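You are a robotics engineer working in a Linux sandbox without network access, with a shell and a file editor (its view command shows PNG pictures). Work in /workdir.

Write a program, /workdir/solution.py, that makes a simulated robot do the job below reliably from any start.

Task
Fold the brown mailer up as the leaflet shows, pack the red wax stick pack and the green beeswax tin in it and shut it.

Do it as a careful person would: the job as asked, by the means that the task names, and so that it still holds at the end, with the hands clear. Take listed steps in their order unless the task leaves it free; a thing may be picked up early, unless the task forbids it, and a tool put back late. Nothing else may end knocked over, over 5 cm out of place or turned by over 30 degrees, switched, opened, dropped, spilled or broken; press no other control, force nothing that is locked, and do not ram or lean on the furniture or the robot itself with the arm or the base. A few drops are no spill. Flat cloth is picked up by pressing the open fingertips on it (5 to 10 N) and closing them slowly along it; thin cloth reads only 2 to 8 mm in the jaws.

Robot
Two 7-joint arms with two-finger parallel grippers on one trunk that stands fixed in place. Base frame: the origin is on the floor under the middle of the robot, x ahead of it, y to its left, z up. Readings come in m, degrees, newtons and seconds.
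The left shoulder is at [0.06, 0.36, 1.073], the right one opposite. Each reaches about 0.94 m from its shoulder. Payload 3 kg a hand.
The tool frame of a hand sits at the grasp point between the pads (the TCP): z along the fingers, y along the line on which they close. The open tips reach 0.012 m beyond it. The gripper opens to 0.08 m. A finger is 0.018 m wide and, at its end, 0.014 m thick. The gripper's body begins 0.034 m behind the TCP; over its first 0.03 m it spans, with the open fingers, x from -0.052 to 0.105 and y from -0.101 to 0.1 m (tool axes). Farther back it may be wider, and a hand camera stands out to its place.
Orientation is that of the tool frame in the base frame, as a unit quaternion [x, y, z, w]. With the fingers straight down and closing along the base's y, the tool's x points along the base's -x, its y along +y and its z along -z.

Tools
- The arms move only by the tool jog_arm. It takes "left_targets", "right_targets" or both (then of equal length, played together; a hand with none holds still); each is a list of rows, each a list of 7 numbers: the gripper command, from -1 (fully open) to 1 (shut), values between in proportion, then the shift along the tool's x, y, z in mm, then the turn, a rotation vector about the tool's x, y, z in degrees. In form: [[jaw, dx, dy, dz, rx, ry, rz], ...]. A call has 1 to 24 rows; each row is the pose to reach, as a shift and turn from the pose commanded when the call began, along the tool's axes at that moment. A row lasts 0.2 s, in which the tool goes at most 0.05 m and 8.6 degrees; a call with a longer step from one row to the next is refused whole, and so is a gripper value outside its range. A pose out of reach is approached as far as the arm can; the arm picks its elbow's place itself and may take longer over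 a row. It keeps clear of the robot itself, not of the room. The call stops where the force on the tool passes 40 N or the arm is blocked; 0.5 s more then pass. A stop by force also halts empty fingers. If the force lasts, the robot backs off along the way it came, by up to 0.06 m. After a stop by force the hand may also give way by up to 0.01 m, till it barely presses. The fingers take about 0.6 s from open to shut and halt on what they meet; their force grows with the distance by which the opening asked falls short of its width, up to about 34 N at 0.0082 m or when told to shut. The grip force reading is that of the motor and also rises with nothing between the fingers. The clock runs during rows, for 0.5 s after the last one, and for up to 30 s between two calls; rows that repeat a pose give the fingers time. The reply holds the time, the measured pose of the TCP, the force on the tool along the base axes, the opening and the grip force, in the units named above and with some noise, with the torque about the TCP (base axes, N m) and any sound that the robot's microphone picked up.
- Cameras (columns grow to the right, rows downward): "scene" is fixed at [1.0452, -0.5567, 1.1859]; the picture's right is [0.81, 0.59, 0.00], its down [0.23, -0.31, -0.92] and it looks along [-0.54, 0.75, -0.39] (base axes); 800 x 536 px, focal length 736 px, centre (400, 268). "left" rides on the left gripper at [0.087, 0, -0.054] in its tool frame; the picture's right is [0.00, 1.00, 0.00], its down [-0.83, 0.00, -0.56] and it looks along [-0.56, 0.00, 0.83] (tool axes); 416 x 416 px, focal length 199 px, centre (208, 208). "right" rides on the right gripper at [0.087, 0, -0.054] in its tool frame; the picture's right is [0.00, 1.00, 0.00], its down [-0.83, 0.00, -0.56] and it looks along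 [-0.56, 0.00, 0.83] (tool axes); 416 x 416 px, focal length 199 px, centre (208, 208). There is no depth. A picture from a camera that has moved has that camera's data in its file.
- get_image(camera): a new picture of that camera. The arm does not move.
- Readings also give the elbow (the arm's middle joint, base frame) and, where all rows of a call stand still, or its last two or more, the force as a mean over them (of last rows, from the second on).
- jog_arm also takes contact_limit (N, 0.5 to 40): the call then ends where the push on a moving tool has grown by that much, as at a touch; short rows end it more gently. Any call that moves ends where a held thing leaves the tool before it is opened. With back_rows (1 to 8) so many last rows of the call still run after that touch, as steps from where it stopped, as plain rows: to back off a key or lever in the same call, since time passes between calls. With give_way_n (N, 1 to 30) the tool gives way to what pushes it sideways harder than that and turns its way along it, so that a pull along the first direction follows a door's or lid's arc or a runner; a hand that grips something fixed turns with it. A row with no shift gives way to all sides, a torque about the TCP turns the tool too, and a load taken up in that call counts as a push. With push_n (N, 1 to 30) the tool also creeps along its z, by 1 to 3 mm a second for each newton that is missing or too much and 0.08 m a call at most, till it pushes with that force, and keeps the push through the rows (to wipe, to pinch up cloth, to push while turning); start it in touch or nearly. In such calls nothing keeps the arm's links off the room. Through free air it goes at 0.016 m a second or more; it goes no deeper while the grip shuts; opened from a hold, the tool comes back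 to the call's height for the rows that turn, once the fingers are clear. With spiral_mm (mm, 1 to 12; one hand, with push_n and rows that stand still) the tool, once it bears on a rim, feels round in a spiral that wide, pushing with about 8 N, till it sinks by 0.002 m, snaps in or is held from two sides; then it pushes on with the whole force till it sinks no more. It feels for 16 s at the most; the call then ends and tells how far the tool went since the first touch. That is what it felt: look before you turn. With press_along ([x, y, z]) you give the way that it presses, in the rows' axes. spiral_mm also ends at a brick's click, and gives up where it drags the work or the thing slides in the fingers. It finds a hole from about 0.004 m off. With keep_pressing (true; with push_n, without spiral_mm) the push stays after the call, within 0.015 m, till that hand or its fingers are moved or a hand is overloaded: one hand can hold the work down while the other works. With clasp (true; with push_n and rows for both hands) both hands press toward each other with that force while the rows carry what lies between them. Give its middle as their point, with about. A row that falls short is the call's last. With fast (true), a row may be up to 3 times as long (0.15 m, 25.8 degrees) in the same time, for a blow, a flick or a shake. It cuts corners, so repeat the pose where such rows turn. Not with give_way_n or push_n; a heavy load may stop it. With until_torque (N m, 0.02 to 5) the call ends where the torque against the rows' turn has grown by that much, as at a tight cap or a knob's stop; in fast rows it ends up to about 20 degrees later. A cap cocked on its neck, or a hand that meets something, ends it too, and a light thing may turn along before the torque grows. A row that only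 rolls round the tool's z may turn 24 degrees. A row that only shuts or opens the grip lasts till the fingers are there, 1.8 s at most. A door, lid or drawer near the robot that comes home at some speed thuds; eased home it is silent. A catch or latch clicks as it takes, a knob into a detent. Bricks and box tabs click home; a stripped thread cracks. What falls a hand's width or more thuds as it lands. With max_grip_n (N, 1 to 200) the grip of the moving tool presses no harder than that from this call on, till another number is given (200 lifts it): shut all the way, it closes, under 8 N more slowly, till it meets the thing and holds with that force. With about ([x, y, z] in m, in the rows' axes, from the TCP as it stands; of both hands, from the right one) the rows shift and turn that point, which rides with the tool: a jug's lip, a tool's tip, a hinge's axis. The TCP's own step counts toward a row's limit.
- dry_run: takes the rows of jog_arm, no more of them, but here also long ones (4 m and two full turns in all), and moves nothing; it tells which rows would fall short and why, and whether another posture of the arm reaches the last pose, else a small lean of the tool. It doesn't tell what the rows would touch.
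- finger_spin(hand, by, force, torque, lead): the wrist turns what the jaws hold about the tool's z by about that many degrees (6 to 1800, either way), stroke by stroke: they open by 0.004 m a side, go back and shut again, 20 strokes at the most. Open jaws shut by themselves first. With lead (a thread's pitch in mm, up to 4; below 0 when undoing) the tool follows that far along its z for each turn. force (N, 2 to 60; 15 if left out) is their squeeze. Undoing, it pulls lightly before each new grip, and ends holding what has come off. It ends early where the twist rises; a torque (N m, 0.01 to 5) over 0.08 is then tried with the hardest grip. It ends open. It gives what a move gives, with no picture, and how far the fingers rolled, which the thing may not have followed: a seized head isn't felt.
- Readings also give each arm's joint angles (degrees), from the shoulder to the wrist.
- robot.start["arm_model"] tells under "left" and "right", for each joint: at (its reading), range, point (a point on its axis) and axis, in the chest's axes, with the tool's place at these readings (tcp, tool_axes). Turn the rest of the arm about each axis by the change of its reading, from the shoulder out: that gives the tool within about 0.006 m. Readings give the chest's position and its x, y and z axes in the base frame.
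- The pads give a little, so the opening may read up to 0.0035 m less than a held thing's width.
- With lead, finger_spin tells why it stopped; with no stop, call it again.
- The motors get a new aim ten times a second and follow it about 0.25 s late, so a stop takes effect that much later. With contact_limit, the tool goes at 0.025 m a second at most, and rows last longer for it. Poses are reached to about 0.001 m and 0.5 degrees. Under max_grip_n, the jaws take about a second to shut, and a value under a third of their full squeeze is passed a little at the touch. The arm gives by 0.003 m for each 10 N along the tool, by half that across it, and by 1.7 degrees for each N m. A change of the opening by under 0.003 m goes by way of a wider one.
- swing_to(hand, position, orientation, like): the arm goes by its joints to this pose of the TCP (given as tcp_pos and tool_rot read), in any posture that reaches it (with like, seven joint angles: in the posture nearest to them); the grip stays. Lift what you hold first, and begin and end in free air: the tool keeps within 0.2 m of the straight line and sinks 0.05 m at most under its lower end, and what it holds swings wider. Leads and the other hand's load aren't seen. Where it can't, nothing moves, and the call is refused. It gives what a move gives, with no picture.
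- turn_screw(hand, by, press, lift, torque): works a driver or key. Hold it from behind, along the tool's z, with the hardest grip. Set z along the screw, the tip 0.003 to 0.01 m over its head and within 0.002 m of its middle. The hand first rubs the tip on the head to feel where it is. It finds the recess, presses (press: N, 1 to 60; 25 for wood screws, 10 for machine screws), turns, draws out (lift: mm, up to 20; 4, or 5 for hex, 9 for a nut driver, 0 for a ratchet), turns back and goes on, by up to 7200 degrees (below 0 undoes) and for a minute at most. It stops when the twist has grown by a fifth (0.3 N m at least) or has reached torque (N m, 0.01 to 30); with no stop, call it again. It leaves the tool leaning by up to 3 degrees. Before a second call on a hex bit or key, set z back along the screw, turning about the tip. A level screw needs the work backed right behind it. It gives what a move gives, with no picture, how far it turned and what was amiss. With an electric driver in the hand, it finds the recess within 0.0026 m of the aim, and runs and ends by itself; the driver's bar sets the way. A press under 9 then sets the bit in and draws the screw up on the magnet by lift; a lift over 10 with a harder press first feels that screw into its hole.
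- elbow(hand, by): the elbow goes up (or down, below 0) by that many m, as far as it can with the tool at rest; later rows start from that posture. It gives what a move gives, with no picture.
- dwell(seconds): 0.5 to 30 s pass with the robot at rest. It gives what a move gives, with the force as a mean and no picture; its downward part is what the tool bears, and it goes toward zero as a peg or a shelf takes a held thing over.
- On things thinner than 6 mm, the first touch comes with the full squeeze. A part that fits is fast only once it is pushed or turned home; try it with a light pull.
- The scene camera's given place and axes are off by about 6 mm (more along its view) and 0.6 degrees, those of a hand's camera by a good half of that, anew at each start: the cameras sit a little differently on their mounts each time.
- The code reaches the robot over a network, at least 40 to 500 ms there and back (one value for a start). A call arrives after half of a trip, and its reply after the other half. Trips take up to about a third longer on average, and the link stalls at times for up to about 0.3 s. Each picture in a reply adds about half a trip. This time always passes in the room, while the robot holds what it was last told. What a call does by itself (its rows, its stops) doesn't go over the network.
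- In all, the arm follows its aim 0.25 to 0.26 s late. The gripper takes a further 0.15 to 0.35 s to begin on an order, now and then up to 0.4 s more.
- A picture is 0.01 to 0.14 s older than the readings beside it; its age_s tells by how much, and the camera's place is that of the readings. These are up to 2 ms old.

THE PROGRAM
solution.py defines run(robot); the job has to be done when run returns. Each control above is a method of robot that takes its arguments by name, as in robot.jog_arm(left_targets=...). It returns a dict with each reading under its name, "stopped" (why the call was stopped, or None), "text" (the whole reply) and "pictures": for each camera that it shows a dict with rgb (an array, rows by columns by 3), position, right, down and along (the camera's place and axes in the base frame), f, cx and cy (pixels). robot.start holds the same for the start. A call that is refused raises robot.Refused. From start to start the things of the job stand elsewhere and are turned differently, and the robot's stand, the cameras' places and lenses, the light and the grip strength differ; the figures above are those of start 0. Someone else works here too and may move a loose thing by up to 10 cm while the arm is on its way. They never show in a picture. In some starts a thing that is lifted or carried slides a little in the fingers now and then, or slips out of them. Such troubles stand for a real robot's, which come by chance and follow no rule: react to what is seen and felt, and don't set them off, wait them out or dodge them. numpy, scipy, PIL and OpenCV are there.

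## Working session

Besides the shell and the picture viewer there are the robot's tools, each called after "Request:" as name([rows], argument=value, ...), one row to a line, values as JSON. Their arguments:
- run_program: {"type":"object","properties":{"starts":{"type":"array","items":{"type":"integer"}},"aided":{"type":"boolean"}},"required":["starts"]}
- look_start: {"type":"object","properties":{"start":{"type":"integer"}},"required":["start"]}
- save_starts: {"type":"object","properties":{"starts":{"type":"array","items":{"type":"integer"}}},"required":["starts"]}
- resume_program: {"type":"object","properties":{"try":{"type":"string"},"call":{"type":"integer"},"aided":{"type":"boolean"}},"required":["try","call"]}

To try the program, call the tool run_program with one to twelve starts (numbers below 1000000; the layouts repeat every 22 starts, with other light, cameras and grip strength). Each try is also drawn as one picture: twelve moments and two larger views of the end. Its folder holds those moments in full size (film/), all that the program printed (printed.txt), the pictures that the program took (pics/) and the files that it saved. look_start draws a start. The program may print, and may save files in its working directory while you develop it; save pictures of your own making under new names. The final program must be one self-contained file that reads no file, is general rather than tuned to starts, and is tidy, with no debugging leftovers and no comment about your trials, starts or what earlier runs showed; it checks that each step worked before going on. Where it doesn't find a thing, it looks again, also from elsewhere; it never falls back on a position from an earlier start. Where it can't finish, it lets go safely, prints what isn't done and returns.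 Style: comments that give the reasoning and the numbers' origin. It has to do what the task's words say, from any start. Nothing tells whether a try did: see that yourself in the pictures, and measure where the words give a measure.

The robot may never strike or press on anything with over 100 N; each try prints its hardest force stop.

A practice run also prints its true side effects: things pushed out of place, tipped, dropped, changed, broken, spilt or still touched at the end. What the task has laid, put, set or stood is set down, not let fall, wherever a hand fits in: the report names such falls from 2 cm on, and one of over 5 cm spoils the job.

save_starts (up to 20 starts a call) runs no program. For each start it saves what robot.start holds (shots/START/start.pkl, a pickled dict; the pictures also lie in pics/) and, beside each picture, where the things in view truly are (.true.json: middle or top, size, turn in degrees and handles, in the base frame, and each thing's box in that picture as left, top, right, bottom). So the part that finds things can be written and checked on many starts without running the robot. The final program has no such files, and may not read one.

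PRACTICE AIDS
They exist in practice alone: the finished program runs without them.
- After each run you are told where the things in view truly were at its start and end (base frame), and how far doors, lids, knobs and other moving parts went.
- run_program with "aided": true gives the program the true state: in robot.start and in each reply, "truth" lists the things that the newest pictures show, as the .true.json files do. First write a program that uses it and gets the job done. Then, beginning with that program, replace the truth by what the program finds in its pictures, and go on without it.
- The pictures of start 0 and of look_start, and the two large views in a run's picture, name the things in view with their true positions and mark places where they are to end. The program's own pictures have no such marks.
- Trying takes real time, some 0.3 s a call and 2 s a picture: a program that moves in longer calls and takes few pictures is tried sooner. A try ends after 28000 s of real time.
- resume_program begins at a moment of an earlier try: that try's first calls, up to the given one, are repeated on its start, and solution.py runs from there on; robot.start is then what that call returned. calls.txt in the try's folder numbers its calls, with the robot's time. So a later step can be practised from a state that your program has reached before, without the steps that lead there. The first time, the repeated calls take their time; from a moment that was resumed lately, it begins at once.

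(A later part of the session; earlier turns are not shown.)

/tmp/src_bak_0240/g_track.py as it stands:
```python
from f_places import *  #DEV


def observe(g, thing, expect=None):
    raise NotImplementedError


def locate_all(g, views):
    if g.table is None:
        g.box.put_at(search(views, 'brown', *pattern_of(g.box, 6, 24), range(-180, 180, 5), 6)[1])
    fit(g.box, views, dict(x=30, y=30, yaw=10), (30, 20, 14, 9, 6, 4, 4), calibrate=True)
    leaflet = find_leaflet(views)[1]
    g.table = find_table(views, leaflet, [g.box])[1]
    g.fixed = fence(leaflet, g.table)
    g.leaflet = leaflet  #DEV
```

```bash
cd /workdir && cat src/g_track.py src/b_shapes.py; cat S; ls dev; cat dev/ed.py
```

```text
from f_places import *  #DEV


# ---------------------------------------------------------------------------------------------
# Keeping track of the things
# ---------------------------------------------------------------------------------------------

def hide(g, views, thing):
    """Tell the views what may stand in front of a thing."""
    others = [in_hand(g) if t is g.held else t for t in (g.box, *g.goods) if t is not thing]
    for v in views:
        v.blocks = [b for t in others for b in t.blocks()] + g.fixed[:1]


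def evidence(g, view):
    """For each pixel, how much it speaks for (> 0) or against card being there, in square mm.

    Brown counts only in front of the table, since the room has brown furniture."""
    eye, (rows, columns) = view.pose()[:3, 3], view.size
    rays = grid(np.arange(1.5, columns, 4), np.arange(1.5, rows, 4), view.f).swapaxes(0, 1) - (*view.centre, 0)
    rays, distance = unit(rays @ view.pose()[:3, :3].T), np.linalg.norm(g.box.pose[:3, 3] - eye)
    rays = rays * np.minimum((eye[2] - TABLE) / np.maximum(-rays[..., 2:], 1e-3), distance + 400)
    on_top = (np.abs(apply(inv(g.table), eye + rays)) < (*TABLE_HALF - 8, 1)).all(-1)
    on_top &= ~crossed([(F, half + 10) for F, half in g.fixed[:1]], eye, rays.reshape(-1, 3)).reshape(on_top.shape)
    free, on_top = (cv2.resize(a.astype(np.float32), (columns, rows)) > .9 for a in (view.visible(eye + rays)[1], on_top))
    view.maps['trust'] = np.where(on_top, 1, .4)
    return np.clip(3 * (view.maps['brown'] - .5), -1, on_top) * free * (distance / view.f) ** 2


def best_angle(box, views, votes, key, likely, span):
    """Set a crease to the angle in span at which the silhouette agrees best.

    The silhouette often fits a range of angles, so leaving the likely one costs 10 square mm a degree, 300 at most."""
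    def slabs_at(a):
        box.state[key] = a
        return list(box.slabs().values())

    seen = box[key]
    moving = [not np.allclose(a[0], b[0]) for a, b in zip(slabs_at(0), slabs_at(10))]
    votes = [vote * (1 - v.mask(s for s, m in zip(slabs_at(0), moving) if not m)) for v, vote in zip(views, votes)]

    def merit(a):
        slabs = list(itertools.compress(slabs_at(a), moving))
        return sum(vote[v.mask(slabs) > 0].sum() for v, vote in zip(views, votes)) - 10 * min(abs(a - likely), 30)

    box.state[key] = max((likely, seen, *np.linspace(*span, int(np.ptp(span) / 9) + 2)), key=merit)


def agreement(box, views, votes):
    """What speaks for the mailer's silhouette, and what against it."""
    covered = np.concatenate([vote[v.mask(box.slabs().values()) > 0] for v, vote in zip(views, votes)])
    return np.maximum(covered, 0).sum(), np.maximum(-covered, 0).sum()


def fit_mailer(box, views, reaches, learn=None):
    """Creases that were bent may shift by some degrees; the others hardly."""
    creases = {k: 4 if abs(box[k]) > 8 else 1.5 for k in box.slabs() if k not in ('base', *box.latched)}
    return fit(box, views, dict(x=10, y=10, yaw=4) | creases | ({'tilt': 5} if box['tilt'] > 8 else {}), reaches, learn)


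def seek_mailer(box, views):
    """Find the mailer, folded as it is, within 130 mm and 45 degrees of where it was."""
    points = np.vstack([apply(inv(box.pose) @ F, np.c_[p, np.zeros(len(p))]) for F, outline, _ in box.slabs().values()
                        for p in [(rim(outline, 12)[0] - np.mean(outline, 0)) * .85 + np.mean(outline, 0)]])
    points[:, 2] = 2 + 20 * np.round(points[:, 2] / 20)
    box.put_at(search(views, 'brown', points, np.ones(len(points)), box['yaw'] + np.arange(-45, 46, 5), 6, box.pose[:2, 3], 130, agreed)[1])


def track_mailer(g, views, expect, sure):
    """expect: the angles that the last step was to leave. They are weighed against those before it."""
    box, votes, found = g.box, [evidence(g, v) for v in views], []
    before = box.state
    for moved in (False, True):
        for wish in (expect, {})[not expect:]:
            box.state = before | wish
            if moved:
                seek_mailer(box, views)
            fit_mailer(box, views, (16, 10, 6, 4))
            # In doubt the step has worked: 150 square mm is a sixteenth of an ear.
            found.append((np.subtract(*agreement(box, views, votes)) + 150 * bool(wish), box.state))
        box.state = dict(max(found, key=lambda f: f[0])[1])
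        for key, a in expect.items():
            best_angle(box, views, votes, key, a, (before.get(key, 0), a))
        if 'front' not in expect and 20 < before.get('front', 0) < 76:
            best_angle(box, views, votes, 'front', before['front'], (30, 80))  # it is seen against card from most sides
        share, count = fit_mailer(box, views, (6, 4, 3))
        g.quality = share, count, moved  #DEV
        if share > .8 and count > 150:
            fit_mailer(box, views, (3, 3), g.cameras)
        if share > (.85 if sure else .7) and count > 80:
            return True
    return share > .55 and count > 50 and not sure


def track_good(g, good, views, within, sure):
    spread = dict(x=12, y=12, **({'yaw': 10} if good.colour == 'red' else {}))
    yaws = good['yaw'] + np.arange(-90, 90, 10) if good.colour == 'red' else [good['yaw']]
    before, found = good.state, []
    for moved in (False, True):
        good.state = dict(before)
        if moved:
            good.put_at(search(views, good.colour, *pattern_of(good, 4, 12), yaws, 4, good.pose[:2, 3], within, agreed)[1])
        found.append((*fit(good, views, spread, (12, 8, 5, 3, 3)), good.state))
        if found[0][0] > .8 and found[0][1] > 30:
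            break
    share, count, good.state = max(found, key=lambda f: f[0] * f[1])
    g.quality = share, count, moved  #DEV
    return share > .75 and count > 30 if sure else share > .5 and count > 18


def track(g, thing, views, expect={}, within=140, sure=False):
    """Bring a thing's state up to date; if the views don't show it well, leave that as it was and give False.

    sure asks for a better fit, for views that weren't aimed at the thing."""
    before = dict(thing.state)
    hide(g, views, thing)
    found = track_mailer(g, views, expect, sure) if thing is g.box else track_good(g, thing, views, within, sure)
    g.tracked(thing, found, expect, sure)  #DEV
    if not found:
        thing.state = before
    return found


def slid(g, views):
    """How far the good that is held sits from where it should, toward the hand's camera."""
    good = in_hand(g)
    hide(g, views, g.held)
    share, _ = fit(good, views, dict(x=8, y=8, z=3), (12, 8, 5, 3))
    g.quality = share, good['x'], good['y'], good['z']  #DEV
    return (g.grasp[1][0, :2] @ (good['x'], good['y'])) * (share > .5)


def balance(g, views):
    """Measure the cameras' colour casts on the bare table."""
    top = apply(g.table, grid(*(np.arange(30 - h, h - 30, 8) for h in TABLE_HALF)))
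    for v in views:
        v.blocks = [(F, half + 12) for F, half in g.box.blocks() + g.fixed[:3]]
    for camera in g.cameras.values():
        camera.balance(np.vstack([v.colours(top) for v in views if v.camera is camera]), 50)
    for v in views:
        v.develop()


def locate_all(g, views):
    """Find the flat blank, and by it the cameras' errors; then the leaflet, the table and the goods."""
    for v in views:
        v.blocks = []
    if g.table is None:
        g.box.put_at(search(views, 'brown', *pattern_of(g.box, 6, 24), range(-180, 180, 5), 6)[1])
    fit(g.box, views, dict(x=30, y=30, yaw=10), (30, 20, 14, 9, 6, 4, 4), g.cameras)
    leaflet = find_leaflet(views)[1]
    g.table = find_table(views, leaflet, [g.box])
    g.fixed = fence(leaflet, g.table)
    g.leaflet = leaflet  #DEV
    balance(g, views)
    for good in g.goods:
        if not track(g, good, views):
            good.put_at(g.table)
            track(g, good, views, within=450)
from a_geometry import *  #DEV


# ---------------------------------------------------------------------------------------------
# Shapes of the things, as measured in pictures of them
# ---------------------------------------------------------------------------------------------

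def rectangle(half_width, length, far_half_width=None):
    far = far_half_width or half_width
    return [(-half_width, 0), (half_width, 0), (far, length), (-far, length)]


TABLE_HALF = A([305, 285])
LEAFLET_SLOPE = 73
EAR = [(3.5, 0), (59, 0), (59, 22), (43.5, 47), (3.5, 47)]  # (along its crease, out from it)
WING = [(3, 0), (93, 0), (78, 38), (63, 51), (53, 51), (32, 43), (10, 28)]
TUCK = [(-71.5, 0), (71.5, 0), (71.5, 32), (65, 47.5), (49.5, 54), (-49.5, 54), (-65, 47.5), (-71.5, 32)]


class Thing:
    """A thing made of convex slabs, placed by the numbers in `state` (missing ones are 0)."""

    def __init__(self, name, x=0.0, y=0.0, yaw=0.0):
        self.name = name
        self.state = dict(x=x, y=y, yaw=yaw)
        self.ground = T((0, 0, TABLE))  # the frame in which x, y and yaw count
        self.missed = False  # whether the last look before a step failed to show it

    def __getitem__(self, key):
        return self.state.get(key, 0.0)

    @property
    def pose(self):
        return self.ground @ T((self['x'], self['y'], 0), rot_z(self['yaw']))

    @property
    def shape(self):
        return {k: a for k, a in self.state.items() if k not in ('x', 'y', 'yaw')}

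    def put_at(self, M):
        self.state.update(x=M[0, 3], y=M[1, 3], yaw=yaw_of(M))

    def blocks(self):
        """A block (frame, half sizes) round each slab."""
        out = []
        for F, outline, thickness in self.slabs().values():
            lo, hi = np.min(outline, 0), np.max(outline, 0)
            out.append((F @ T((*(lo + hi) / 2, 0)), A([*(hi - lo) / 2, thickness / 2])))
        return out


class Mailer(Thing):
    colour = 'brown'
    latched = ()  # the creases that a latched side wall holds square

    def latch(self, m):
        creases = ('outer', m), ('top', m), ('inner', m), ('ear', m, -1), ('ear', m, 1)
        self.latched += creases
        self.state.update(dict.fromkeys(creases, 90))

    def slabs(self):
        """Each panel's frame lies on its crease, y across the panel and z toward its inner face."""
        out = {}

        def panel(name, parent, at, direction, outline):
            F = parent @ T((*at, 0), rot_z(direction) @ rot_x(self[name]))
            out[name] = F, outline, CARD
            return F

        # `tilt` raises the base about the back crease, as when the blank rests on its back wall.
        base = self.pose @ T((0, 51.5, CARD / 2), rot_x(-self['tilt'])) @ T((0, -51.5, 0))
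        out['base'] = base @ T((0, -51.5, 0)), rectangle(88.3, 103), CARD
        front = panel('front', base, (0, -51.5), 180, rectangle(85, 60))
        back = panel('back', base @ T((0, 51.5, 0), rot_x(self['tilt'])), (0, 0), 0, rectangle(85, 60.8))
        lid = panel('lid', back, (0, 60.8), 0, rectangle(77, 99.7))
        panel('tuck', lid, (0, 99.7), 0, TUCK)
        for m in (-1, 1):
            for end, wall in ((-1, front), (1, back)):
                s = m * end
                panel(('ear', m, end), wall, (85 * s, 0), -90 * s, [(-s * a, b) for a, b in EAR])
            panel(('wing', m), lid, (77 * m, 0), -90 * m, [(-m * a, b) for a, b in WING])
            outer = panel(('outer', m), base, (88.3 * m, 0), -90 * m, rectangle(53, 61.1))
            top = panel(('top', m), outer, (0, 61.1), 0, rectangle(50, 6.7))
            panel(('inner', m), top, (0, 6.7), 0, rectangle(48, 58, 45.5))
        return out


class Good(Thing):
    """A flat item; `z` is the height of its underside over the table."""

    def __init__(self, name, colour, outline, height, width):
        super().__init__(name)
        self.colour, self.outline, self.height, self.width = colour, outline, height, width

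    def slabs(self):
        return {'body': (self.pose @ T((0, 0, self['z'] + self.height / 2)), self.outline, self.height)}

    def blocks(self):
        (F, half), = super().blocks()
        if self.colour == 'red':
            return [(F, half)]
        return [(F @ T(R=rot_z(a)), half * (1, .414, 1)) for a in (0, 45, 90, 135)]  # together an octagon


def make_goods():
    circle = [(26.5 * cd(a), 26.5 * sd(a)) for a in range(0, 360, 20)]
    return (Good('the wax stick pack', 'red', [(-45, -22), (45, -22), (45, 22), (-45, 22)], 17, 44),
            Good('the beeswax tin', 'green', circle, 18, 54))
BG
F
L
M
S
W
__pycache__
arm.py
build.py
card.py
dbg.py
ds.py
e1.py
e2.py
ed.py
exp.py
exp_main.py
fake.py
fold.py
fold_v2.py
lay.py
lib0.py
lint.py
log.txt
main.py
mk.sh
model.pkl
pc.py
plan.py
reach.py
rig.py
sol_main.py
t1.py
t10.py
t11.py
t12.py
t2.py
t3.py
t4.py
t5.py
t6.py
t7.py
t8.py
t9.py
tables.pkl
tp.py
tv.py
v1.py
v2.py
v3.py
virt.py
viz.py
w1.py
w2.py
w3.py
w4.py
w5.py
w6.py
w7.py
w8.py
w9.py
def sub(path,a,b,n=1):
    path='/workdir/'+{'a':'src/a_geometry.py','b':'src/b_shapes.py','c':'src/c_sight.py','d':'src/d_robot.py','e':'src/e_steps.py','f':'src/f_places.py','g':'src/g_track.py','h':'src/h_job.py'}.get(path,path)
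    s=open(path).read(); assert a in s,(path,a); open(path,'w').write(s.replace(a,b) if n==0 else s.replace(a,b,n))
def between(path,a,b,new):
    """replace from a up to (not including) b"""
    p='/workdir/'+{'a':'src/a_geometry.py','b':'src/b_shapes.py','c':'src/c_sight.py','d':'src/d_robot.py','e':'src/e_steps.py','f':'src/f_places.py','g':'src/g_track.py','h':'src/h_job.py'}.get(path,path)
    s=open(p).read(); i=s.index(a); j=s.index(b,i) if b else len(s); open(p,'w').write(s[:i]+new+s[j:])cat: S: No such file or directory
```

```bash
cd /workdir && cat dev/S; cat dev/dbg.py; ls runs | tail -40; sed -n 325,365p runs/087_start1018/calls.txt | cut -c1-260
```

```text
#!/bin/bash
cat > /workdir/solution.py <<EOF
import sys, os
os.environ['OMP_NUM_THREADS']=os.environ['OPENBLAS_NUM_THREADS']='1'
sys.path.insert(0,'/workdir/dev')
import main
def run(robot):
    main.main(robot, $1)
EOF
import os, pickle, builtins
from plan import *
np.set_printoptions(precision=2, suppress=True, linewidth=200)
_log = open('log.txt', 'w', buffering=1) if 'runs' in os.getcwd() else None
def log(*a): builtins.print(*a, file=_log)
AB = {'lid': 'lid', 'front wall': 'F', 'back wall': 'B', 'tuck flap': 'T'}
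class DRig(Rig):
    strict = True
    def __init__(s, robot):
        s.things = {}; s.n = 0; s.B = np.eye(4); super().__init__(robot); s.n = 0; s.note = log
        if 'arm_model' in robot.start: pickle.dump({k: v for k, v in robot.start.items() if k in ('arm_model', 'chest position', 'chest axes')}, open('/workdir/dev/model.pkl', 'wb'))
        st = robot.start if 'arm_model' in robot.start else pickle.load(open('/workdir/dev/model.pkl', 'rb'))
        s.arm = {h: Arm(st, h) for h in HANDS}
    def take(s, rep):
        s.n += 1
        for t in rep.get('truth') or []:
            s.things[t['name']] = dict(t, t=rep.get('t'))
        l = s.things.get('mailer leaflet')
        if l: s.L = T([l['centre'][0] * 1000, l['centre'][1] * 1000, 740], rot([0, 0, 1], l['yaw']))
        note = [l for l in rep['text'].split('\n') if l.strip() and not l.startswith(('t:', 'left_', 'right_', 'left j', 'right j', 'chest', 'stops so', 'stopped in'))] if 'arm_model' not in rep and not rep.get('pictures') else []
        if note: log(f'  [{s.n}] note:', ' / '.join(note)[:200])
        if rep.get('stopped'): log(f'  [{s.n}] STOP', rep['stopped'].replace('the force on the tool passed its limit','limit').replace('(the readings are from after the stop); the commanded pose is now the measured one','')[:150])
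        return super().take(rep)
    def move(s, *a, **k):
        ok = super().move(*a, **k)
        if not ok and not s.last['stopped']: log(f'  [{s.n}] SHORT', [np.round(s.last[h + '_joint angles']) for h in HANDS])
        if not ok and s.strict: s.st('failed', 'scene'); raise Stop('failed')
        return ok
    def box(s):
        m = s.things['brown mailer']; return T([m['centre'][0] * 1000, m['centre'][1] * 1000, 740], rot([0, 0, 1], m['yaw'])) @ T((0, -51.5 * (1 - cd(m['tilt'])) - 1.5 * sd(m['tilt']), 0))
    def ang(s, n): return s.things.get('brown mailer ' + n, {}).get('now', float('nan'))
    def st(s, tag='', cam=None):
        for c in ([cam] if isinstance(cam, str) else cam or []): s.look(c)
        ab = lambda n: AB.get(n[13:]) or ''.join(w[0] for w in n.split()[2:])
        o = [f"{h[0]}({','.join(f'{v:.1f}' if abs(v)<9.9 else f'{v:.0f}' for v in (inv(s.B) @ s.pose(h))[:3, 3])}|{','.join(f'{v:.0f}' for v in s.B[:3, :3].T @ s.force(h)+0.0)})" for h in HANDS]
        a = ' '.join(f"{ab(n)}={t['now']:.0f}{'' if t['t'] == s.last['t'] else '?'}" for n, t in sorted(s.things.items()) if abs(t.get('now', 0)) > 1.5)
        m = s.things.get('brown mailer'); b = ''
        if m:
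            c = (inv(s.B) @ A([*(A(m['centre']) * 1000), 1]))[:3]; dy = m['yaw'] - np.degrees(np.arctan2(s.B[1, 0], s.B[0, 0]))
            b = f"box({c[0]:.0f},{c[1]:.0f},{c[2]:.0f}) {dy:.0f} t{m['tilt']}{'' if m['t'] == s.last['t'] else '?'}"
        for n in ('left', 'right'):
            try: o_, t_, i_ = [s.ang(f'{n} {w}') for w in ('outer wall', 'wall top', 'inner wall')]
            except KeyError: continue
            if o_ > 80 and t_ > 30 and t_ < 120: b += ' tab %.2f,%.2f' % tuple(A([88.3, 1.5]) + sum(l * A([cd(t), sd(t)]) for l, t in ((61.1, o_), (6.5, o_ + t_), (62.2, o_ + t_ + i_))))
        log(f"[{s.n}] {s.last['t']:.0f}s {tag}", *o, a, b)
081_start14
081_start15
081_start17
081_start2
081_start20
081_start21
081_start4
081_start7
082_start0
083_start0
084_start0
085_start22
085_start33
085_start35
085_start39
086_start44
086_start45
086_start47
086_start52
086_start53
086_start55
086_start56
086_start57
086_start59
086_start61
086_start64
086_start65
087_start1014
087_start1016
087_start1017
087_start1018
087_start1019
087_start1022
087_start1023
087_start1025
087_start1026
087_start1028
087_start1030
087_start1031
088_start1018
325 530.0 s jog_arm
326 532.9 s swing_to
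327 533.9 s jog_arm
328 535.2 s jog_arm
329 536.2 s swing_to
330 537.2 s jog_arm
331 537.3 s get_image
332 537.4 s get_image
333 537.6 s get_image
334 539.5 s jog_arm
335 542.1 s jog_arm
336 544.7 s jog_arm
337 546.3 s jog_arm
338 547.5 s jog_arm
339 549.0 s jog_arm
340 550.2 s jog_arm
341 551.0 s jog_arm
342 552.2 s jog_arm
343 553.0 s jog_arm
344 554.4 s jog_arm
345 556.8 s jog_arm
346 559.0 s jog_arm
347 561.0 s jog_arm
348 563.0 s jog_arm
349 564.6 s jog_arm
350 566.4 s jog_arm
351 570.0 s jog_arm
352 573.0 s jog_arm
353 575.0 s jog_arm
354 578.0 s jog_arm
355 578.8 s jog_arm
356 580.2 s jog_arm
357 583.0 s jog_arm
358 586.9 s jog_arm
359 587.6 s jog_arm
360 589.2 s jog_arm
361 590.8 s jog_arm
362 591.6 s jog_arm
363 593.2 s jog_arm
364 594.6 s jog_arm
365 594.6 s get_image
```

```bash
cd /workdir && grep -h -A2 "3/4" runs/08[0-6]*/log.txt | cut -c1-330 | head -120
```

```text
[35] 734s 3/4 l(-121,-23,79|-2,-0,0) r(160,1.8,5.7|3,-5,25) B=88 lwt=6 liw=87 row=1 box(0,2,-1) t1
[36] 736s level l(-72,-23,53|-1,0,2) r(159,1.8,5.7|4,-5,24) low=11 lwt=9 liw=141 box(0,2,-1)
[38] 741s down l(-69,-21,33|0,0,1) r(206,0.2,44|-0,-0,-0) low=1 lwt=6 liw=144 box(4,1,-1)
--
[68] 794s 3/4 l(-122,-21,78|1,-1,0) r(160,0.8,5.9|-1,-5,22) low=56 liw=76 box(-1,-0,0)
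  [69] STOP stopped in row 5 (left hand): limit at 40 N 
[71] 800s level l(-73,-22,54|-1,-0,2) r(161,1.2,5.7|2,-8,28) low=81 liw=102 box(4,1,0)
--
[115] 876s 3/4 l(-128,-21,62|-7,-2,22) r(122,-23,70|1,-1,1) row=59 riw=73 box(3,1,0)
[116] 878s level l(-128,-21,62|-6,-1,21) r(73,-21,53|2,-0,3) row=90 riw=88 box(3,1,0)
[118] 884s down l(-179,-24,101|-1,0,-0) r(69,-22,33|1,0,1) rfe=90 rbe=89 row=88 rwt=9 riw=126 box(-1,1,0)
--
[352] 612s 3/4 l(-121,-22,79|-1,-1,-0) r(160,1.6,5.9|4,-6,21) B=86 low=57 lwt=9 liw=70 row=2 box(1,1,-0) t2
[353] 614s level l(-72,-22,53|-0,1,2) r(160,1.6,5.9|3,-4,22) B=88 lbe=90 low=90 lwt=12 liw=90 row=-0 box(1,1,-0)
[355] 618s down l(-69,-22,33|0,1,1) r(206,-0.2,46|-0,0,0) lfe=89 low=87 lwt=9 liw=127 box(1,1,-0)
--
[400] 689s 3/4 l(-128,-21,62|-5,-1,20) r(122,-22,72|2,1,2) row=65 rwt=9 riw=65 box(3,2,-0)
[401] 691s level l(-128,-21,62|-6,0,21) r(73,-22,54|4,-1,5) rbe=90 row=90 rwt=13 riw=86 box(3,2,-0)
[403] 696s down l(-179,-22,103|0,0,-0) r(69,-22,32|-0,0,2) lfe=89 row=87 rwt=9 riw=127 box(-1,2,-0)
--
[348] 674s 3/4 l(-121,-22,79|-1,1,-0) r(158,2.1,5.9|4,-4,21) B=87 low=67 lwt=8 liw=58 row=2 box(-2,1,0) t2
[349] 677s level l(-72,-22,54|-1,-1,2) r(157,2.1,5.9|6,-4,22) B=89 lbe=90 low=90 lwt=12 liw=88 row=-0 box(-2,1,0)
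[351] 681s down l(-69,-21,34|-0,1,-0) r(207,-0.3,47|-0,-0,-0) low=88 lwt=9 liw=125 box(0,3,0)
--
[392] 756s 3/4 l(-130,-20,63|-5,-1,18) r(122,-22,72|1,0,1) row=68 riw=58 box(0,2,-0)
[393] 758s level l(-130,-20,63|-4,-1,20) r(71,-22,55|0,-0,3) row=90 rwt=14 riw=83 box(1,2,-0)
[395] 763s down l(-179,-22,104|1,-1,-0) r(69,-23,34|-0,0,1) row=87 rwt=10 riw=124 box(-2,1,-0)
--
[333] 647s 3/4 l(-122,-22,79|-1,-0,0) r(159,1.5,5.6|5,-6,27) B=86 low=52 liw=78 row=3 box(0,1,-1) t3
[334] 650s level l(-72,-21,55|-0,-1,2) r(159,1.6,5.6|5,-7,27) B=89 low=88 liw=91 row=-0 box(0,2,-1)
[336] 654s down l(-69,-23,33|-1,-1,1) r(207,0.5,46|-1,1,-1) lfe=89 liw=126 box(0,1,0)
--
[377] 730s 3/4 l(-130,-20,61|-5,-1,23) r(121,-22,71|1,-1,0) row=67 riw=62 box(1,1,-1)
[378] 732s level l(-129,-20,61|-4,-2,24) r(72,-21,53|-0,-1,2) row=90 rwt=12 riw=89 box(1,1,-1)
[380] 736s down l(-179,-22,101|0,0,-0) r(69,-22,33|1,-1,1) row=88 rwt=9 riw=125 box(-1,1,0)
--
[347] 650s 3/4 l(-122,-22,79|-1,0,1) r(159,1.3,5.7|6,-5,22) B=86 low=58 liw=68 row=2 box(2,0,0) t3
[348] 652s level l(-72,-23,54|-0,1,2) r(160,1.4,5.7|5,-5,22) B=89 lbe=90 low=90 lwt=11 liw=89 row=-0 box(2,0,0)
[350] 656s down l(-69,-22,34|-0,0,2) r(206,-0.3,47|-0,0,-1) lfe=89 low=88 lwt=9 liw=125 box(2,0,0)
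--
[397] 735s 3/4 l(-130,-20,62|-6,-2,23) r(121,-23,71|2,0,1) row=62 riw=68 box(1,0,1)
[398] 737s level l(-130,-20,62|-6,-2,24) r(72,-23,54|0,-0,2) row=90 rwt=12 riw=87 box(1,0,1)
[400] 741s down l(-181,-23,103|0,0,-0) r(70,-22,33|0,-0,1) rbe=89 row=87 rwt=9 riw=126 box(-1,0,2)
--
[321] 603s 3/4 l(-121,-22,80|-1,-0,0) r(160,1.5,5.8|5,-5,21) B=87 low=61 liw=64 row=2 box(-0,1,0) t2
[322] 605s level l(-72,-22,53|-1,0,2) r(160,1.5,5.8|6,-4,22) B=89 lbe=90 low=90 lwt=12 liw=88 row=-0 box(-0,1,0)
[324] 609s down l(-69,-21,33|-0,0,2) r(206,0.0,47|-0,-1,-0) low=88 lwt=9 liw=125 box(1,1,0)
--
[396] 721s 3/4 l(-128,-22,61|-6,-0,24) r(121,-22,72|1,1,1) row=68 rwt=9 riw=59 box(2,-1,0)
[397] 724s level l(-128,-22,61|-5,0,24) r(73,-22,53|1,1,1) row=90 rwt=11 riw=88 box(2,-1,0)
[399] 729s down l(-180,-22,101|-1,1,-0) r(69,-22,33|0,-1,2) row=88 rwt=10 riw=125 box(-1,-0,0)
--
[374] 671s 3/4 l(-122,-23,81|-2,1,1) r(159,1.3,5.9|5,-5,22) B=87 low=62 lwt=8 liw=63 row=2 box(-1,1,0) t2
[375] 673s level l(-74,-23,52|-0,-0,1) r(159,1.4,5.9|6,-3,22) B=89 low=90 lwt=12 liw=90 row=-0 box(-1,1,0)
[377] 677s down l(-70,-22,33|1,0,1) r(207,0.6,46|-0,-0,-0) low=87 lwt=9 liw=126 box(0,2,0)
--
[421] 750s 3/4 l(-129,-20,62|-5,-2,22) r(121,-22,72|2,-1,2) row=63 rwt=10 riw=64 box(1,1,-1)
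[422] 752s level l(-129,-20,62|-5,-2,23) r(72,-23,53|1,1,2) row=90 rwt=12 riw=88 box(1,1,-1)
[424] 757s down l(-180,-25,103|1,-0,-0) r(70,-22,32|0,1,0) lfe=89 rfe=89 row=87 rwt=9 riw=127 box(-1,2,1)
--
[367] 713s 3/4 l(-121,-23,80|-1,-0,0) r(159,0.6,5.6|5,-4,23) B=86 low=59 liw=69 row=2 box(0,1,0) t3
[368] 715s level l(-71,-22,54|0,0,2) r(159,0.7,5.7|3,-5,22) B=89 low=90 lwt=11 liw=89 row=-0 box(0,1,0)
[370] 719s down l(-69,-22,33|-0,-1,1) r(206,-0.1,47|1,-0,-1) low=87 lwt=10 liw=126 box(1,1,0)
--
[468] 875s 3/4 l(-129,-20,61|-5,-3,25) r(121,-22,71|2,1,0) row=63 riw=67 box(1,1,-0)
[469] 877s level l(-129,-20,61|-6,-3,25) r(73,-22,53|-0,1,2) row=90 rwt=12 riw=88 box(1,1,-0)
[471] 882s down l(-180,-22,101|0,-1,0) r(68,-22,33|0,1,1) rfe=89 row=87 rwt=9 riw=126 box(-2,-0,-0)
--
[339] 723s 3/4 l(-121,-23,79|-1,0,0) r(159,2.3,5.8|4,-4,19) B=87 low=55 lwt=9 liw=72 row=2 box(1,1,0) t2
[340] 725s level l(-72,-21,52|0,1,2) r(159,2.3,5.8|5,-3,21) B=89 low=88 lwt=11 liw=93 row=-0 box(1,1,0)
[342] 730s down l(-69,-22,33|0,0,0) r(208,0.6,44|0,-0,0) lfe=90 low=87 lwt=9 liw=126 box(2,1,0)
--
[384] 811s 3/4 l(-129,-20,62|-6,-2,21) r(120,-21,72|1,-1,0) row=67 rwt=9 riw=63 box(1,2,0)
[385] 813s level l(-129,-20,62|-5,-1,22) r(72,-23,54|1,-0,3) row=90 rwt=13 riw=87 box(1,2,0)
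[387] 818s down l(-180,-22,101|-0,1,-0) r(70,-22,33|-0,0,2) rbe=90 row=87 rwt=9 riw=126 box(0,2,0)
--
[357] 710s 3/4 l(-121,-23,80|-0,0,-0) r(159,1.3,5.8|5,-5,25) B=87 low=56 lwt=9 liw=70 row=3 box(1,2,1) t3
[358] 713s level l(-73,-22,53|-1,2,3) r(159,1.3,5.8|3,-5,26) B=90 lbe=89 low=90 lwt=11 liw=92 row=-0 box(1,2,1)
[360] 717s down l(-69,-21,33|-0,-0,0) r(208,-1.0,45|-0,1,0) lfe=89 low=87 lwt=9 liw=126 box(2,2,-0)
--
[403] 797s 3/4 l(-129,-20,61|-6,-1,23) r(122,-22,73|1,0,1) row=67 rwt=9 riw=60 box(2,1,-0)
[404] 799s level l(-128,-20,61|-6,-1,24) r(73,-23,56|2,-0,4) row=90 rwt=12 riw=84 box(3,1,-0)
[406] 804s down l(-180,-22,100|0,1,-0) r(69,-22,34|-0,1,1) row=87 rwt=9 riw=125 box(-1,1,1)
--
[47] 713s 3/4 l(-129,-21,61|-7,-1,24) r(121,-22,71|-0,-1,1) row=66 rwt=9 riw=65 box(2,1,-0)
[48] 715s level l(-129,-21,61|-8,-0,24) r(73,-21,53|1,-1,2) rbe=90 row=90 rwt=12 riw=87 box(3,1,-0)
[50] 720s down l(-180,-22,102|-0,-0,-1) r(69,-23,33|0,1,1) row=87 rwt=9 riw=126 box(-2,1,-0)
--
[46] 712s 3/4 l(-128,-22,61|-7,-2,22) r(121,-22,72|0,0,2) row=65 rwt=9 riw=66 box(2,1,-0)
[47] 714s level l(-128,-21,61|-8,-1,22) r(73,-22,54|2,-1,3) rbe=90 row=90 rwt=13 riw=86 box(3,1,-0)
[49] 718s down l(-179,-22,101|-1,0,1) r(69,-22,33|1,-1,0) row=87 rwt=9 riw=126 box(-1,2,-0)
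--
[363] 660s 3/4 l(-122,-23,80|-2,-0,0) r(160,2.4,5.8|2,-3,24) B=88 low=58 lwt=9 liw=67 row=2 box(1,1,-0) t2
[364] 662s level l(-73,-22,54|-0,1,2) r(160,2.4,5.8|2,-3,24) B=90 lbe=90 low=90 lwt=11 liw=90 row=-0 box(1,1,-0)
[366] 666s down l(-69,-22,33|0,0,1) r(207,-0.4,45|0,-0,-0) B=88 lfe=89 low=87 lwt=9 liw=126 box(1,1,-0)
--
[406] 734s 3/4 l(-127,-21,62|-8,-1,23) r(122,-22,71|2,-0,0) row=65 rwt=10 riw=65 box(3,1,0)
[407] 736s level l(-127,-20,62|-6,-1,24) r(73,-22,54|2,0,3) row=90 rwt=12 riw=88 box(3,1,0)
[409] 741s down l(-179,-22,102|0,-0,0) r(70,-22,32|1,-0,1) row=88 rwt=9 riw=126 box(-1,-0,0)
--
[399] 845s 3/4 l(-122,-22,80|-2,-1,0) r(159,0.9,5.6|6,-6,26) B=88 low=58 lwt=8 liw=69 row=2 box(-1,-0,1) t2
[400] 848s level l(-72,-23,55|-1,1,2) r(159,0.9,5.6|7,-6,26) B=90 low=90 lwt=12 liw=86 row=-0 box(-1,0,1)
[402] 852s down l(-69,-22,33|-0,1,2) r(208,-0.3,46|-1,1,1) low=87 lwt=9 liw=126 box(0,-0,-0)
--
[500] 1030s 3/4 l(-129,-20,62|-5,-3,25) r(121,-23,72|1,0,2) row=65 riw=64 box(1,1,-0)
[501] 1032s level l(-129,-20,62|-5,-4,25) r(73,-22,54|1,-0,2) row=90 rwt=13 riw=87 box(1,1,-0)
[503] 1038s down l(-178,-21,103|-1,0,0) r(69,-21,34|0,0,1) rfe=89 row=87 rwt=9 riw=126 box(-2,1,1)
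--
[386] 693s 3/4 l(-121,-21,80|-0,0,0) r(159,1.2,5.8|6,-4,25) low=64 liw=61 box(-1,1,0) t1
[387] 695s level l(-72,-23,54|0,-0,2) r(159,1.1,5.9|7,-4,24) lbe=90 low=90 lwt=12 liw=88 box(-1,1,0)
[389] 700s down l(-70,-22,34|-0,-0,0) r(207,-0.8,44|-0,-1,0) lfe=89 low=87 lwt=9 liw=125 box(0,1,0)
--
[432] 771s 3/4 l(-129,-20,62|-6,-2,22) r(121,-23,69|1,0,1) row=62 riw=70 box(2,1,-0)
[433] 773s level l(-129,-20,62|-6,-1,20) r(72,-23,54|2,-3,3) lwt=86 liw=93 row=90 riw=87 box(2,1,-0)
[435] 778s down l(-178,-24,103|1,-1,0) r(69,-22,33|0,0,-0) lfe=89 row=87 rwt=9 riw=126 box(-1,2,-0)
--
[385] 697s 3/4 l(-122,-22,78|-1,-0,0) r(160,2.3,5.8|4,-4,22) B=88 low=59 lwt=8 liw=68 row=2 box(1,2,0) t2
[386] 699s level l(-72,-21,54|0,-2,2) r(160,2.3,5.8|3,-2,22) B=90 low=90 lwt=11 liw=89 row=-0 box(1,2,0)
[388] 703s down l(-70,-21,33|-0,-1,0) r(207,0.8,47|-1,1,0) lfe=89 low=87 lwt=9 liw=126 box(0,2,0)
--
```

```bash
cd /workdir && cat dev/main.py; cat dev/F; cat dev/BG; cat runs/088_start1018/solution.py; cat runs/088_start1018/printed.txt | tail -20
```

```text
import sys,os,pickle,builtins,time,traceback; sys.path.insert(0,'/workdir/src')
import g_track,h_job
from h_job import *
np.set_printoptions(precision=1,suppress=True,linewidth=200)
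_log=open('log.txt','w',buffering=1)
def log(*a): builtins.print(*a,file=_log)
NAMES={'front':'front wall','back':'back wall','lid':'lid','tuck':'tuck flap'}
for m,n in((-1,'left'),(1,'right')):
    NAMES.update({('ear',m,-1):n+' front ear',('ear',m,1):n+' back ear',('wing',m):n+' lid wing',('outer',m):n+' outer wall',('top',m):n+' wall top',('inner',m):n+' inner wall'})
SHORT={k:{'front':'F','back':'B','lid':'lid','tuck':'T'}.get(k) or ''.join(w[0] for w in n.split()) for k,n in NAMES.items()}
TN={'brown':'brown mailer','red':'red wax stick pack','green':'green beeswax tin'}
def true_state(things,colour):
    t=things.get(TN[colour])
    if not t: return {}
    M=on_table(*A(t['centre'][:2])*1000,t['yaw'])
    if colour!='brown': return dict(x=M[0,3],y=M[1,3],yaw=t['yaw'],z=t['centre'][2]*1000-TABLE-t['size'][2]*500,tilt=t['tilt'])
    M=M@T((0,-51.5*(1-cd(t['tilt']))-1.5*sd(t['tilt']),0))
    s=dict(x=M[0,3],y=M[1,3],yaw=t['yaw'],tilt=t['tilt'])
    s.update({k:things['brown mailer '+n]['now'] for k,n in NAMES.items() if 'brown mailer '+n in things})
    if 'back' in s: s['back']-=s['tilt']
    return s
class DRig(Rig):
    def __init__(s,robot):
        s.n=0; s.things={}; s.B=np.eye(4); s.recs=[]; s.pics={}; s.t0=time.time(); s.strict=False; s.first=0; s.stop_at=99
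        model=robot.start if 'arm_model' in robot.start else pickle.load(open('/workdir/dev/model.pkl','rb'))
        for k in ('arm_model','chest position','chest axes'): robot.start.setdefault(k,model[k])
        s.know(robot.start); super().__init__(robot); s.open={h:s.width(h) for h in HANDS}
    def note(s,*a): log(*a)
    def know(s,rep):
        for t in rep.get('truth') or []: s.things[t['name']]=dict(t,t=rep.get('t'))
    def take(s,rep):
        s.n+=1; s.know(rep)
        for c in rep.get('pictures') or {}: s.pics[c]=s.n
        heard=[l for l in rep['text'].split('\n') if 'heard' in l]
        if heard: log(f'  [{s.n}]',*heard)
        if rep.get('stopped'): log(f'  [{s.n}] STOP',rep['stopped'].replace('the force on the tool passed its limit','limit').replace('(the readings are from after the stop); the commanded pose is now the measured one','')[:110])
        return super().take(rep)
    def begin(s,step,M,margin,way):
        s.B=M; s.step=step.__name__; log(f'[{s.n}] == {step.__name__} m{margin:.0f}',[a for a in way if isinstance(a,(str,int,tuple))],A([*M[:2,3],yaw_of(M)]).round(),f'real {time.time()-s.t0:.0f}')
    def st(s,tag='',*_):
        o=[f"{h[0]}({','.join(f'{v:.1f}' if abs(v)<9.9 else f'{v:.0f}' for v in (inv(s.B)@s.pose(h))[:3,3])}|{','.join(f'{v:.0f}' for v in s.B[:3,:3].T@s.force(h)+0.0)})" for h in HANDS if max(gap(s.pose(h),REST[h]))>9]
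        t=true_state(s.things,'brown'); a=''
        if t:
            fresh=lambda k: s.things.get('brown mailer '+NAMES[k],{}).get('t')==s.last['t']
            D=inv(s.B)@on_table(t['x'],t['y'],t['yaw']); a=' '.join(f"{SHORT[k]}={t[k]:.0f}" for k in NAMES if k in t and abs(t[k]-s.__dict__.setdefault('shown',{}).get(k,0))>1.4 and not s.shown.__setitem__(k,t[k]))
            a+=f" box({D[0,3]:.0f},{D[1,3]:.0f},{yaw_of(D):.0f})"+(f" t{t['tilt']}" if t['tilt'] else '')
        log(f"[{s.n}] {s.last['t']:.0f}s {tag}",*o,a)
    def record(s,tag,**more):
        s.recs.append(dict(tag=tag,n=s.n,step=getattr(s,'step',''),pics=dict(s.pics),balls={h:s.balls(h) for h in HANDS},hands={h:s.pose(h) for h in HANDS},things=pickle.loads(pickle.dumps(s.things)),t=s.last['t'],belief={t.colour:dict(t.state) for t in(s.box,*s.goods)},latched=s.box.latched,errors={k:c.error.copy() for k,c in s.cameras.items()},table=s.table,fixed=s.fixed,held=s.held and s.held.colour,grasp=s.grasp,tracks=[],**more))
        pickle.dump(s.recs,open('recs.pkl','wb'))
    def tracked(s,t,found,expect,sure):
        s.recs[-1]['tracks'].append((t.colour,found,expect,sure,dict(t.state),s.quality)); tr=copy.copy(t); tr.state=true_state(s.things,t.colour); e=''; big=False
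        if tr.state:
            D=inv(tr.pose)@t.pose; big=np.hypot(*D[:2,3])>4 and found
            e=f"err({D[0,3]:.1f},{D[1,3]:.1f},{wrap(yaw_of(D),180)*(t.colour!='green'):.1f})"
            if t is s.box: e+=''.join(f" {SHORT.get(k,k)}{t[k]:.0f}/{tr[k]:.0f}" for k in [*NAMES,'tilt'] if abs(t[k]-tr[k])>(4 if k in('front','back','tilt') else 12) or k in expect)
        else: e=f"at({t['x']:.0f},{t['y']:.0f},{t['yaw']:.0f})"+''.join(f" {SHORT.get(k,k)}{t[k]:.0f}" for k in expect)
        if big or not sure: log(f"  <{len(s.recs)-1}> see {t.colour} {'' if found else 'LOST '}q{s.quality[0]:.2f},{s.quality[1]}{' moved'*s.quality[2]} {e}{' BIG'*int(big)}")
    def ends_before(s,fold):
        n=14+1-sum(len(st.folds) for st in s.stages)
        s.checkpoint(n); return n>=s.stop_at
    faults=[]
    def fault(s,p):
        if p in s.faults: s.faults.remove(p); raise Amiss('injected')
    def failed(s,e): log('GAVE UP',repr(e)[:300] if isinstance(e,(Stop,Amiss)) else traceback.format_exc())
    def checkpoint(s,n):
        log(f'[{s.n}] CHECKPOINT {n}')
        pickle.dump(dict(n=n,table=s.table,fixed=s.fixed,leaflet=s.leaflet,states=[t.state for t in(s.box,*s.goods)],cams=s.cameras,stages=s.stages,to_pack=[t.colour for t in s.to_pack],cmd=s.cmd,open=s.open,latched=s.box.latched),open(f'cp{n}.pkl','wb'))
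    def restore(s,path):
        c=pickle.load(open(path,'rb')); s.table,s.fixed,s.leaflet,s.cameras=c['table'],c['fixed'],c['leaflet'],c['cams']; s.open=c['open']; s.box.latched=c['latched']
        for t,x in zip((s.box,*s.goods),c['states']): t.state=x
        s.stages=c['stages']; s.to_pack=[t for t in s.goods if t.colour in c['to_pack']]
        return c['n']
    def not_done(s,fold):
        log('NOT DONE',fold.name)
        if s.strict: raise Stop('not done')
def start_no():
    try: return int(os.getcwd().split('start')[-1].split('/')[0])
    except Exception: return -1
def main(robot,resume=None,last=99,strict=False,faults=[]):
    g=DRig(robot); g.faults=list(faults.get(start_no(),[]) if isinstance(faults,dict) else faults); log('cwd',os.getcwd(),g.faults); g.strict=strict; g.stop_at=last; h_job.Rig=lambda r:g; survey=h_job.survey
    def begin(g):
        if resume: g.first=g.restore(resume); balance(g,glance(g)); h_job.observe(g,g.box)
        else: g.pics=dict.fromkeys(g.cameras,0); g.record('start'); survey(g)
    def slid_(g,views):
        d=slid(g,views); t=true_state(g.things,g.held.colour); log(f'   slid {d:.1f}',A(g.quality),t and apply(inv(in_hand(g).pose),(t['x'],t['y'],TABLE+t['z']))); return d
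    h_job.survey=begin; h_job.slid=slid_; h_job.run(robot); glance(g); g.st('END')
    log(f'real {time.time()-g.t0:.0f} cpu {time.process_time():.0f}')
#!/bin/bash
cd /workdir/dev; export OMP_NUM_THREADS=1 OPENBLAS_NUM_THREADS=1
echo $@ | tr ' ' '\n' | timeout 570 xargs -P2 -I{} sh -c 'python3 fake.py q {} 2>&1 | grep -v "^Trouble" | uniq | tail -4' | sed -E 's/ piup2. lain2.//g; s/ [a-z]+(2[0-9]|[3-5][0-9])\b//g; s/ 1 1//; s/short 0//' | cut -c1-300
#!/bin/bash
cd /workdir/dev; export OMP_NUM_THREADS=1 OPENBLAS_NUM_THREADS=1
for s in "$@"; do for i in 13 11 15 17 20 21 18 14 7 10 1 2 3 4 5 6 8 9 12 16 19 0; do echo $s $i; done; done | nice -n 19 xargs -P2 -L1 sh -c 'echo "N$0 $(NOISE=$0 python3 fake.py q $1 2>&1 | grep -v "^Trouble\|^TROUBLE" | tail -3)"' | sed -u -E 's/ piup2. lain2.//g; s/ [a-z]+(2[0-9]|[3-5][0-9])\b//g; s/ 1 1//; s/short 0//' >> /tmp/noise.txt
def run(robot):
    def show(r):
        print(r.get('stopped'), [round(v*1000) for v in r['left_tcp_pos']], r['left_ft_force'], r['right_ft_force'])
        print({t['name'].replace('brown mailer',''):(t.get('now') if 'now' in t else (t['centre'],t['yaw'],t['tilt'])) for t in r.get('truth') or [] if 'brown' in t['name'] and 'inside' not in t['name']})
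    show(robot.start)
    for c in ('scene','left','right'): show(robot.get_image(camera=c))
None [557, 95, 830] [-0.5, 1.0, 0.2] [-1.6, -5.1, 21.2]
{'': ([0.592, -0.03, 0.746], -85.0, 3), ' right wall top': -0.8, ' right inner wall': 0.9, ' left inner wall': 84.9, ' left wall top': 8.6, ' right outer wall': 3.1, ' left outer wall': 45.8, ' left front ear': 91.8, ' right back ear': 87.9, ' right front ear': 91.3, ' left back ear': 87.6, ' left lid wing': 0.4, ' right lid wing': 0.2}
Traceback (most recent call last):
  File "solution.py", line 6, in run
    for c in ('scene','left','right'): show(robot.get_image(camera=c))
                                       ~~~~^^^^^^^^^^^^^^^^^^^^^^^^^^^
  File "solution.py", line 3, in show
    print(r.get('stopped'), [round(v*1000) for v in r['left_tcp_pos']], r['left_ft_force'], r['right_ft_force'])
                                                    ~^^^^^^^^^^^^^^^^
KeyError: 'left_tcp_pos'
```

```bash
cd /workdir && cat src/f_places.py; cat runs/087_start1018/printed.txt; nproc; uptime
```

```text
from e_steps import *  #DEV


# ---------------------------------------------------------------------------------------------
# Where on the table each stage is done
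# ---------------------------------------------------------------------------------------------

AMPLE = 16  # a margin, as tracks() counts it, beyond which no better way is sought
EITHER_HAND = [(h,) for h in HANDS]
OWN_SIDE = [('left', -1), ('right', 1)]
ANY_SIDE = OWN_SIDE + [(h, -m) for h, m in OWN_SIDE]


def upright_lid(B):
    return [(B @ T((0, 55, 81)), A([128, 6, 81])), (B @ T((0, 57, 190)), A([72, 8, 26]))]


class Fold:
    """A step with the ways in which it can be done, the angles it should leave, and the least that will do."""

    def __init__(self, name, step, ways, leaves, least):
        self.name, self.step, self.ways, self.leaves, self.least = name, step, ways, leaves, least
        self.zones = {}  # for each way what the hands sweep and where they press down, in the mailer's frame
        self.way = None  # the best one at the place chosen

    def near(self, B):
        """The blocks that the arms' links have to keep off, with the mailer at B."""
        return upright_lid(B) if self.step in (crease_front, fold_ear, roll_side, fold_wing) else []

    def zone(self, g, way):
        if way not in self.zones:
            ghost = Ghost(g, self.step, np.eye(4), *way)
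            self.zones[way] = ghost.swept(), A(ghost.pressed)
        return self.zones[way]


class Stage:
    """Folds that are made at one place.

    easy: the pose (x, y, yaw) at which the arms reach them best, as they do at its mirror image.
    scale: how far from it the reach gets poor."""

    def __init__(self, easy, scale, folds, shape={}):
        self.easy, self.scale, self.folds = A(easy), A(scale), folds
        self.shape, self.place = shape, None  # the mailer's angles when the stage begins, and its pose

    def leaves(self):
        return self.shape | {k: a for fold in self.folds for k, a in fold.leaves.items()}

    def strike_off(self):
        self.shape = self.shape | self.folds.pop(0).leaves

    def split(self, n):
        """Keep the first n folds, and give a new stage with the others."""
        self.folds, others = self.folds[:n], self.folds[n:]
        return Stage(self.easy, self.scale, others, self.leaves())

    def strain(self, x, y, yaw):
        return min(np.linalg.norm((A(p) - self.easy) / self.scale) for p in ((x, y, yaw), (x, -y, -180 - yaw)))


def make_stages():
    """The leaflet's order: front and back wall, ears, side walls, and after the goods wings and lid."""
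    stages = [
        Stage((530, -20, -48), (110, 140, 28), [
            Fold('the front wall', start_front, EITHER_HAND, {'front': 70}, {'front': 60})]),
        Stage((490, -20, -50), (90, 130, 14), [
            Fold('the back wall', start_back, EITHER_HAND, {'tilt': 37, 'back': 0}, {}),
            Fold('the back wall', raise_back, [(h, m, cam) for cam in (1, -1) for h, m in ANY_SIDE], {'tilt': 0, 'back': 68}, {'back': 48}),
            Fold('the back wall', crease_back, ANY_SIDE, {'back': 88, ('ear', -1, 1): -17, ('ear', 1, 1): -17}, {'back': 76})]),
        Stage((590, -30, -84), (80, 140, 20), [
            Fold('the front wall', crease_front, OWN_SIDE[::-1], {'front': 88, ('ear', -1, -1): -14, ('ear', 1, -1): -14}, {'front': 78}),
            *(Fold(f'the {h} {wall} ear', fold_ear, [(h, m, end)], {('ear', m, end): 90, wall: 82}, {('ear', m, end): 65})
              for h, m in OWN_SIDE[::-1] for end, wall in ((1, 'back'), (-1, 'front'))),
            Fold('the front and back wall', square_walls, OWN_SIDE, {'front': 87, 'back': 87}, {'front': 78, 'back': 80}),
            *(Fold(f'the {h} side wall', roll_side, [(h, m, h == 'right')], {(part, m): 90 for part in ('outer', 'top', 'inner')},
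                   {('outer', m): 80, ('top', m): 70}) for h, m in OWN_SIDE)]),
        Stage((560, -30, -86), (90, 140, 20), [
            *(Fold(f'the {h} wing', fold_wing, [(h, m)], {('wing', m): 100}, {('wing', m): 80}) for h, m in OWN_SIDE[::-1]),
            Fold('the lid', shut_lid, OWN_SIDE[::-1], {'lid': 90, 'tuck': 90}, {'lid': 84, 'tuck': 75})])]
    for before, stage in zip(stages, stages[1:]):
        stage.shape = before.leaves()
    return stages


def inside_table(g, points):
    """How far inside the table's edge the outermost point lies."""
    return (TABLE_HALF - np.abs(apply(inv(g.table), points)[..., :2])).min()


def outline_balls(shape, radius=0):
    """Small spheres along the edges of the mailer with these angles, in its own frame."""
    box = Mailer('')
    box.state.update(shape)
    points = np.vstack([apply(inv(box.pose) @ F, np.c_[p, np.zeros(len(p))])
                        for F, outline, _ in box.slabs().values() for p in [np.vstack([rim(outline, 25)[0], outline])]])
    return np.c_[points, np.full(len(points), radius)]


def clear_ways(g, fold, B):
    """The ways that keep 8 mm off the leaflet and the furniture and press 25 mm inside the table's edge."""
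    return [way for way in fold.ways for swept, pressed in [fold.zone(g, way)]
            if inside_table(g, apply(B, pressed)) > 25 and block_gap(g.fixed, carried(B, swept)) > 8]


def rate(g, stage, B, beat=-100):
    """The least margin of a stage's folds at B, each made in its best way, and those ways."""
    least, chosen = 99, []
    for fold in stage.folds:
        best = -99, fold.ways[0]
        for way in clear_ways(g, fold, B):
            best = max(best, (margin_of(g, fold.near(B), fold.step, B, *way), way), key=lambda b: b[0])
            if best[0] >= AMPLE:
                break
        least = min(least, best[0])
        chosen.append(best[1])
        g.rated.append(round(best[0]))  #DEV
        if least <= beat:
            break
    return least, chosen


def find_place(g, stage, here):
    """Choose the stage's place: here if that will do, else the most easily reached one that is clear."""
    outline, base = outline_balls(stage.shape), grid((-88, 88), (-51, 51))
    g.rated = []  #DEV
    (best, ways), place, tried = rate(g, stage, here), here, []
    g.note('   here', np.round([*here[:2, 3], yaw_of(here)]), g.rated)  #DEV
    spots = itertools.product(range(380, 760, 15), range(-240, 241, 15), range(-170, -9, 5))
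    for spot in sorted(spots, key=lambda p: stage.strain(*p) + abs(p[2] - yaw_of(here)) / 90):
        if best >= 13 or len(tried) == (6 if best > 8 else 14) or stage.strain(*spot) > 3:
            break
        B = on_table(*spot)
        if any(np.linalg.norm((A(spot) - p) / (45, 45, 9)) < 1 for p in tried) or inside_table(g, apply(B, base)) < 15:
            continue
        if block_gap(g.fixed, carried(B, outline)) < 15 or not all(clear_ways(g, fold, B) for fold in stage.folds):
            continue
        tried.append(spot)
        g.rated = []  #DEV
        margin, its_ways = rate(g, stage, B, best)
        g.note('   spot', spot, round(stage.strain(*spot), 1), g.rated)  #DEV
        if margin > best:
            best, place, ways = margin, B, its_ways
    stage.place = place
    for fold, way in zip(stage.folds, ways):
        fold.way = way
    return best


def plan_places(g):
    """Give each stage a place. One that no single place suits is split where the mailer lies flat on its base."""
    here, i = g.box.pose, 0
    while i < len(g.stages):
        stage = g.stages[i]
        n = (len(stage.folds) + 1) // 2
        may_split = stage is not g.stages[-1] and n < len(stage.folds) and not stage.folds[n - 1].leaves.get('tilt')
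        if stage.place is None and find_place(g, stage, here) < 6 and may_split:
            g.stages.insert(i + 1, stage.split(n))
            stage.place = None
        else:
            here, i = stage.place, i + 1


def fence(leaflet, table):
    """Blocks round the leaflet's board and stand, and round what may stand beside and behind the table."""
    return [(leaflet @ T(R=rot_x(LEAFLET_SLOPE)) @ T((0, 154, -3)), A([212, 156, 4])),
            (leaflet @ T((0, 62, 0)), A([212, 62, 8])),
            (leaflet @ T((0, 90, 100)), A([212, 35, 100])),
            (table @ T((TABLE_HALF[0] + 235, 240, 0)), A([200, 300, 115])),
            (table @ T((0, TABLE_HALF[1] + 90, 0)), A([900, 100, 900]))]
Trouble: the mailer is out of reach
Trouble: a hand met something
Stopped: the mailer is nowhere to be seen. Not done: folding the left side wall, folding the right side wall, folding the right wing, folding the left wing, folding the lid, packing the wax stick pack, packing the beeswax tin
2
 12:54:46 up 56 min,  0 users,  load average: 0.02, 0.02, 0.35
```

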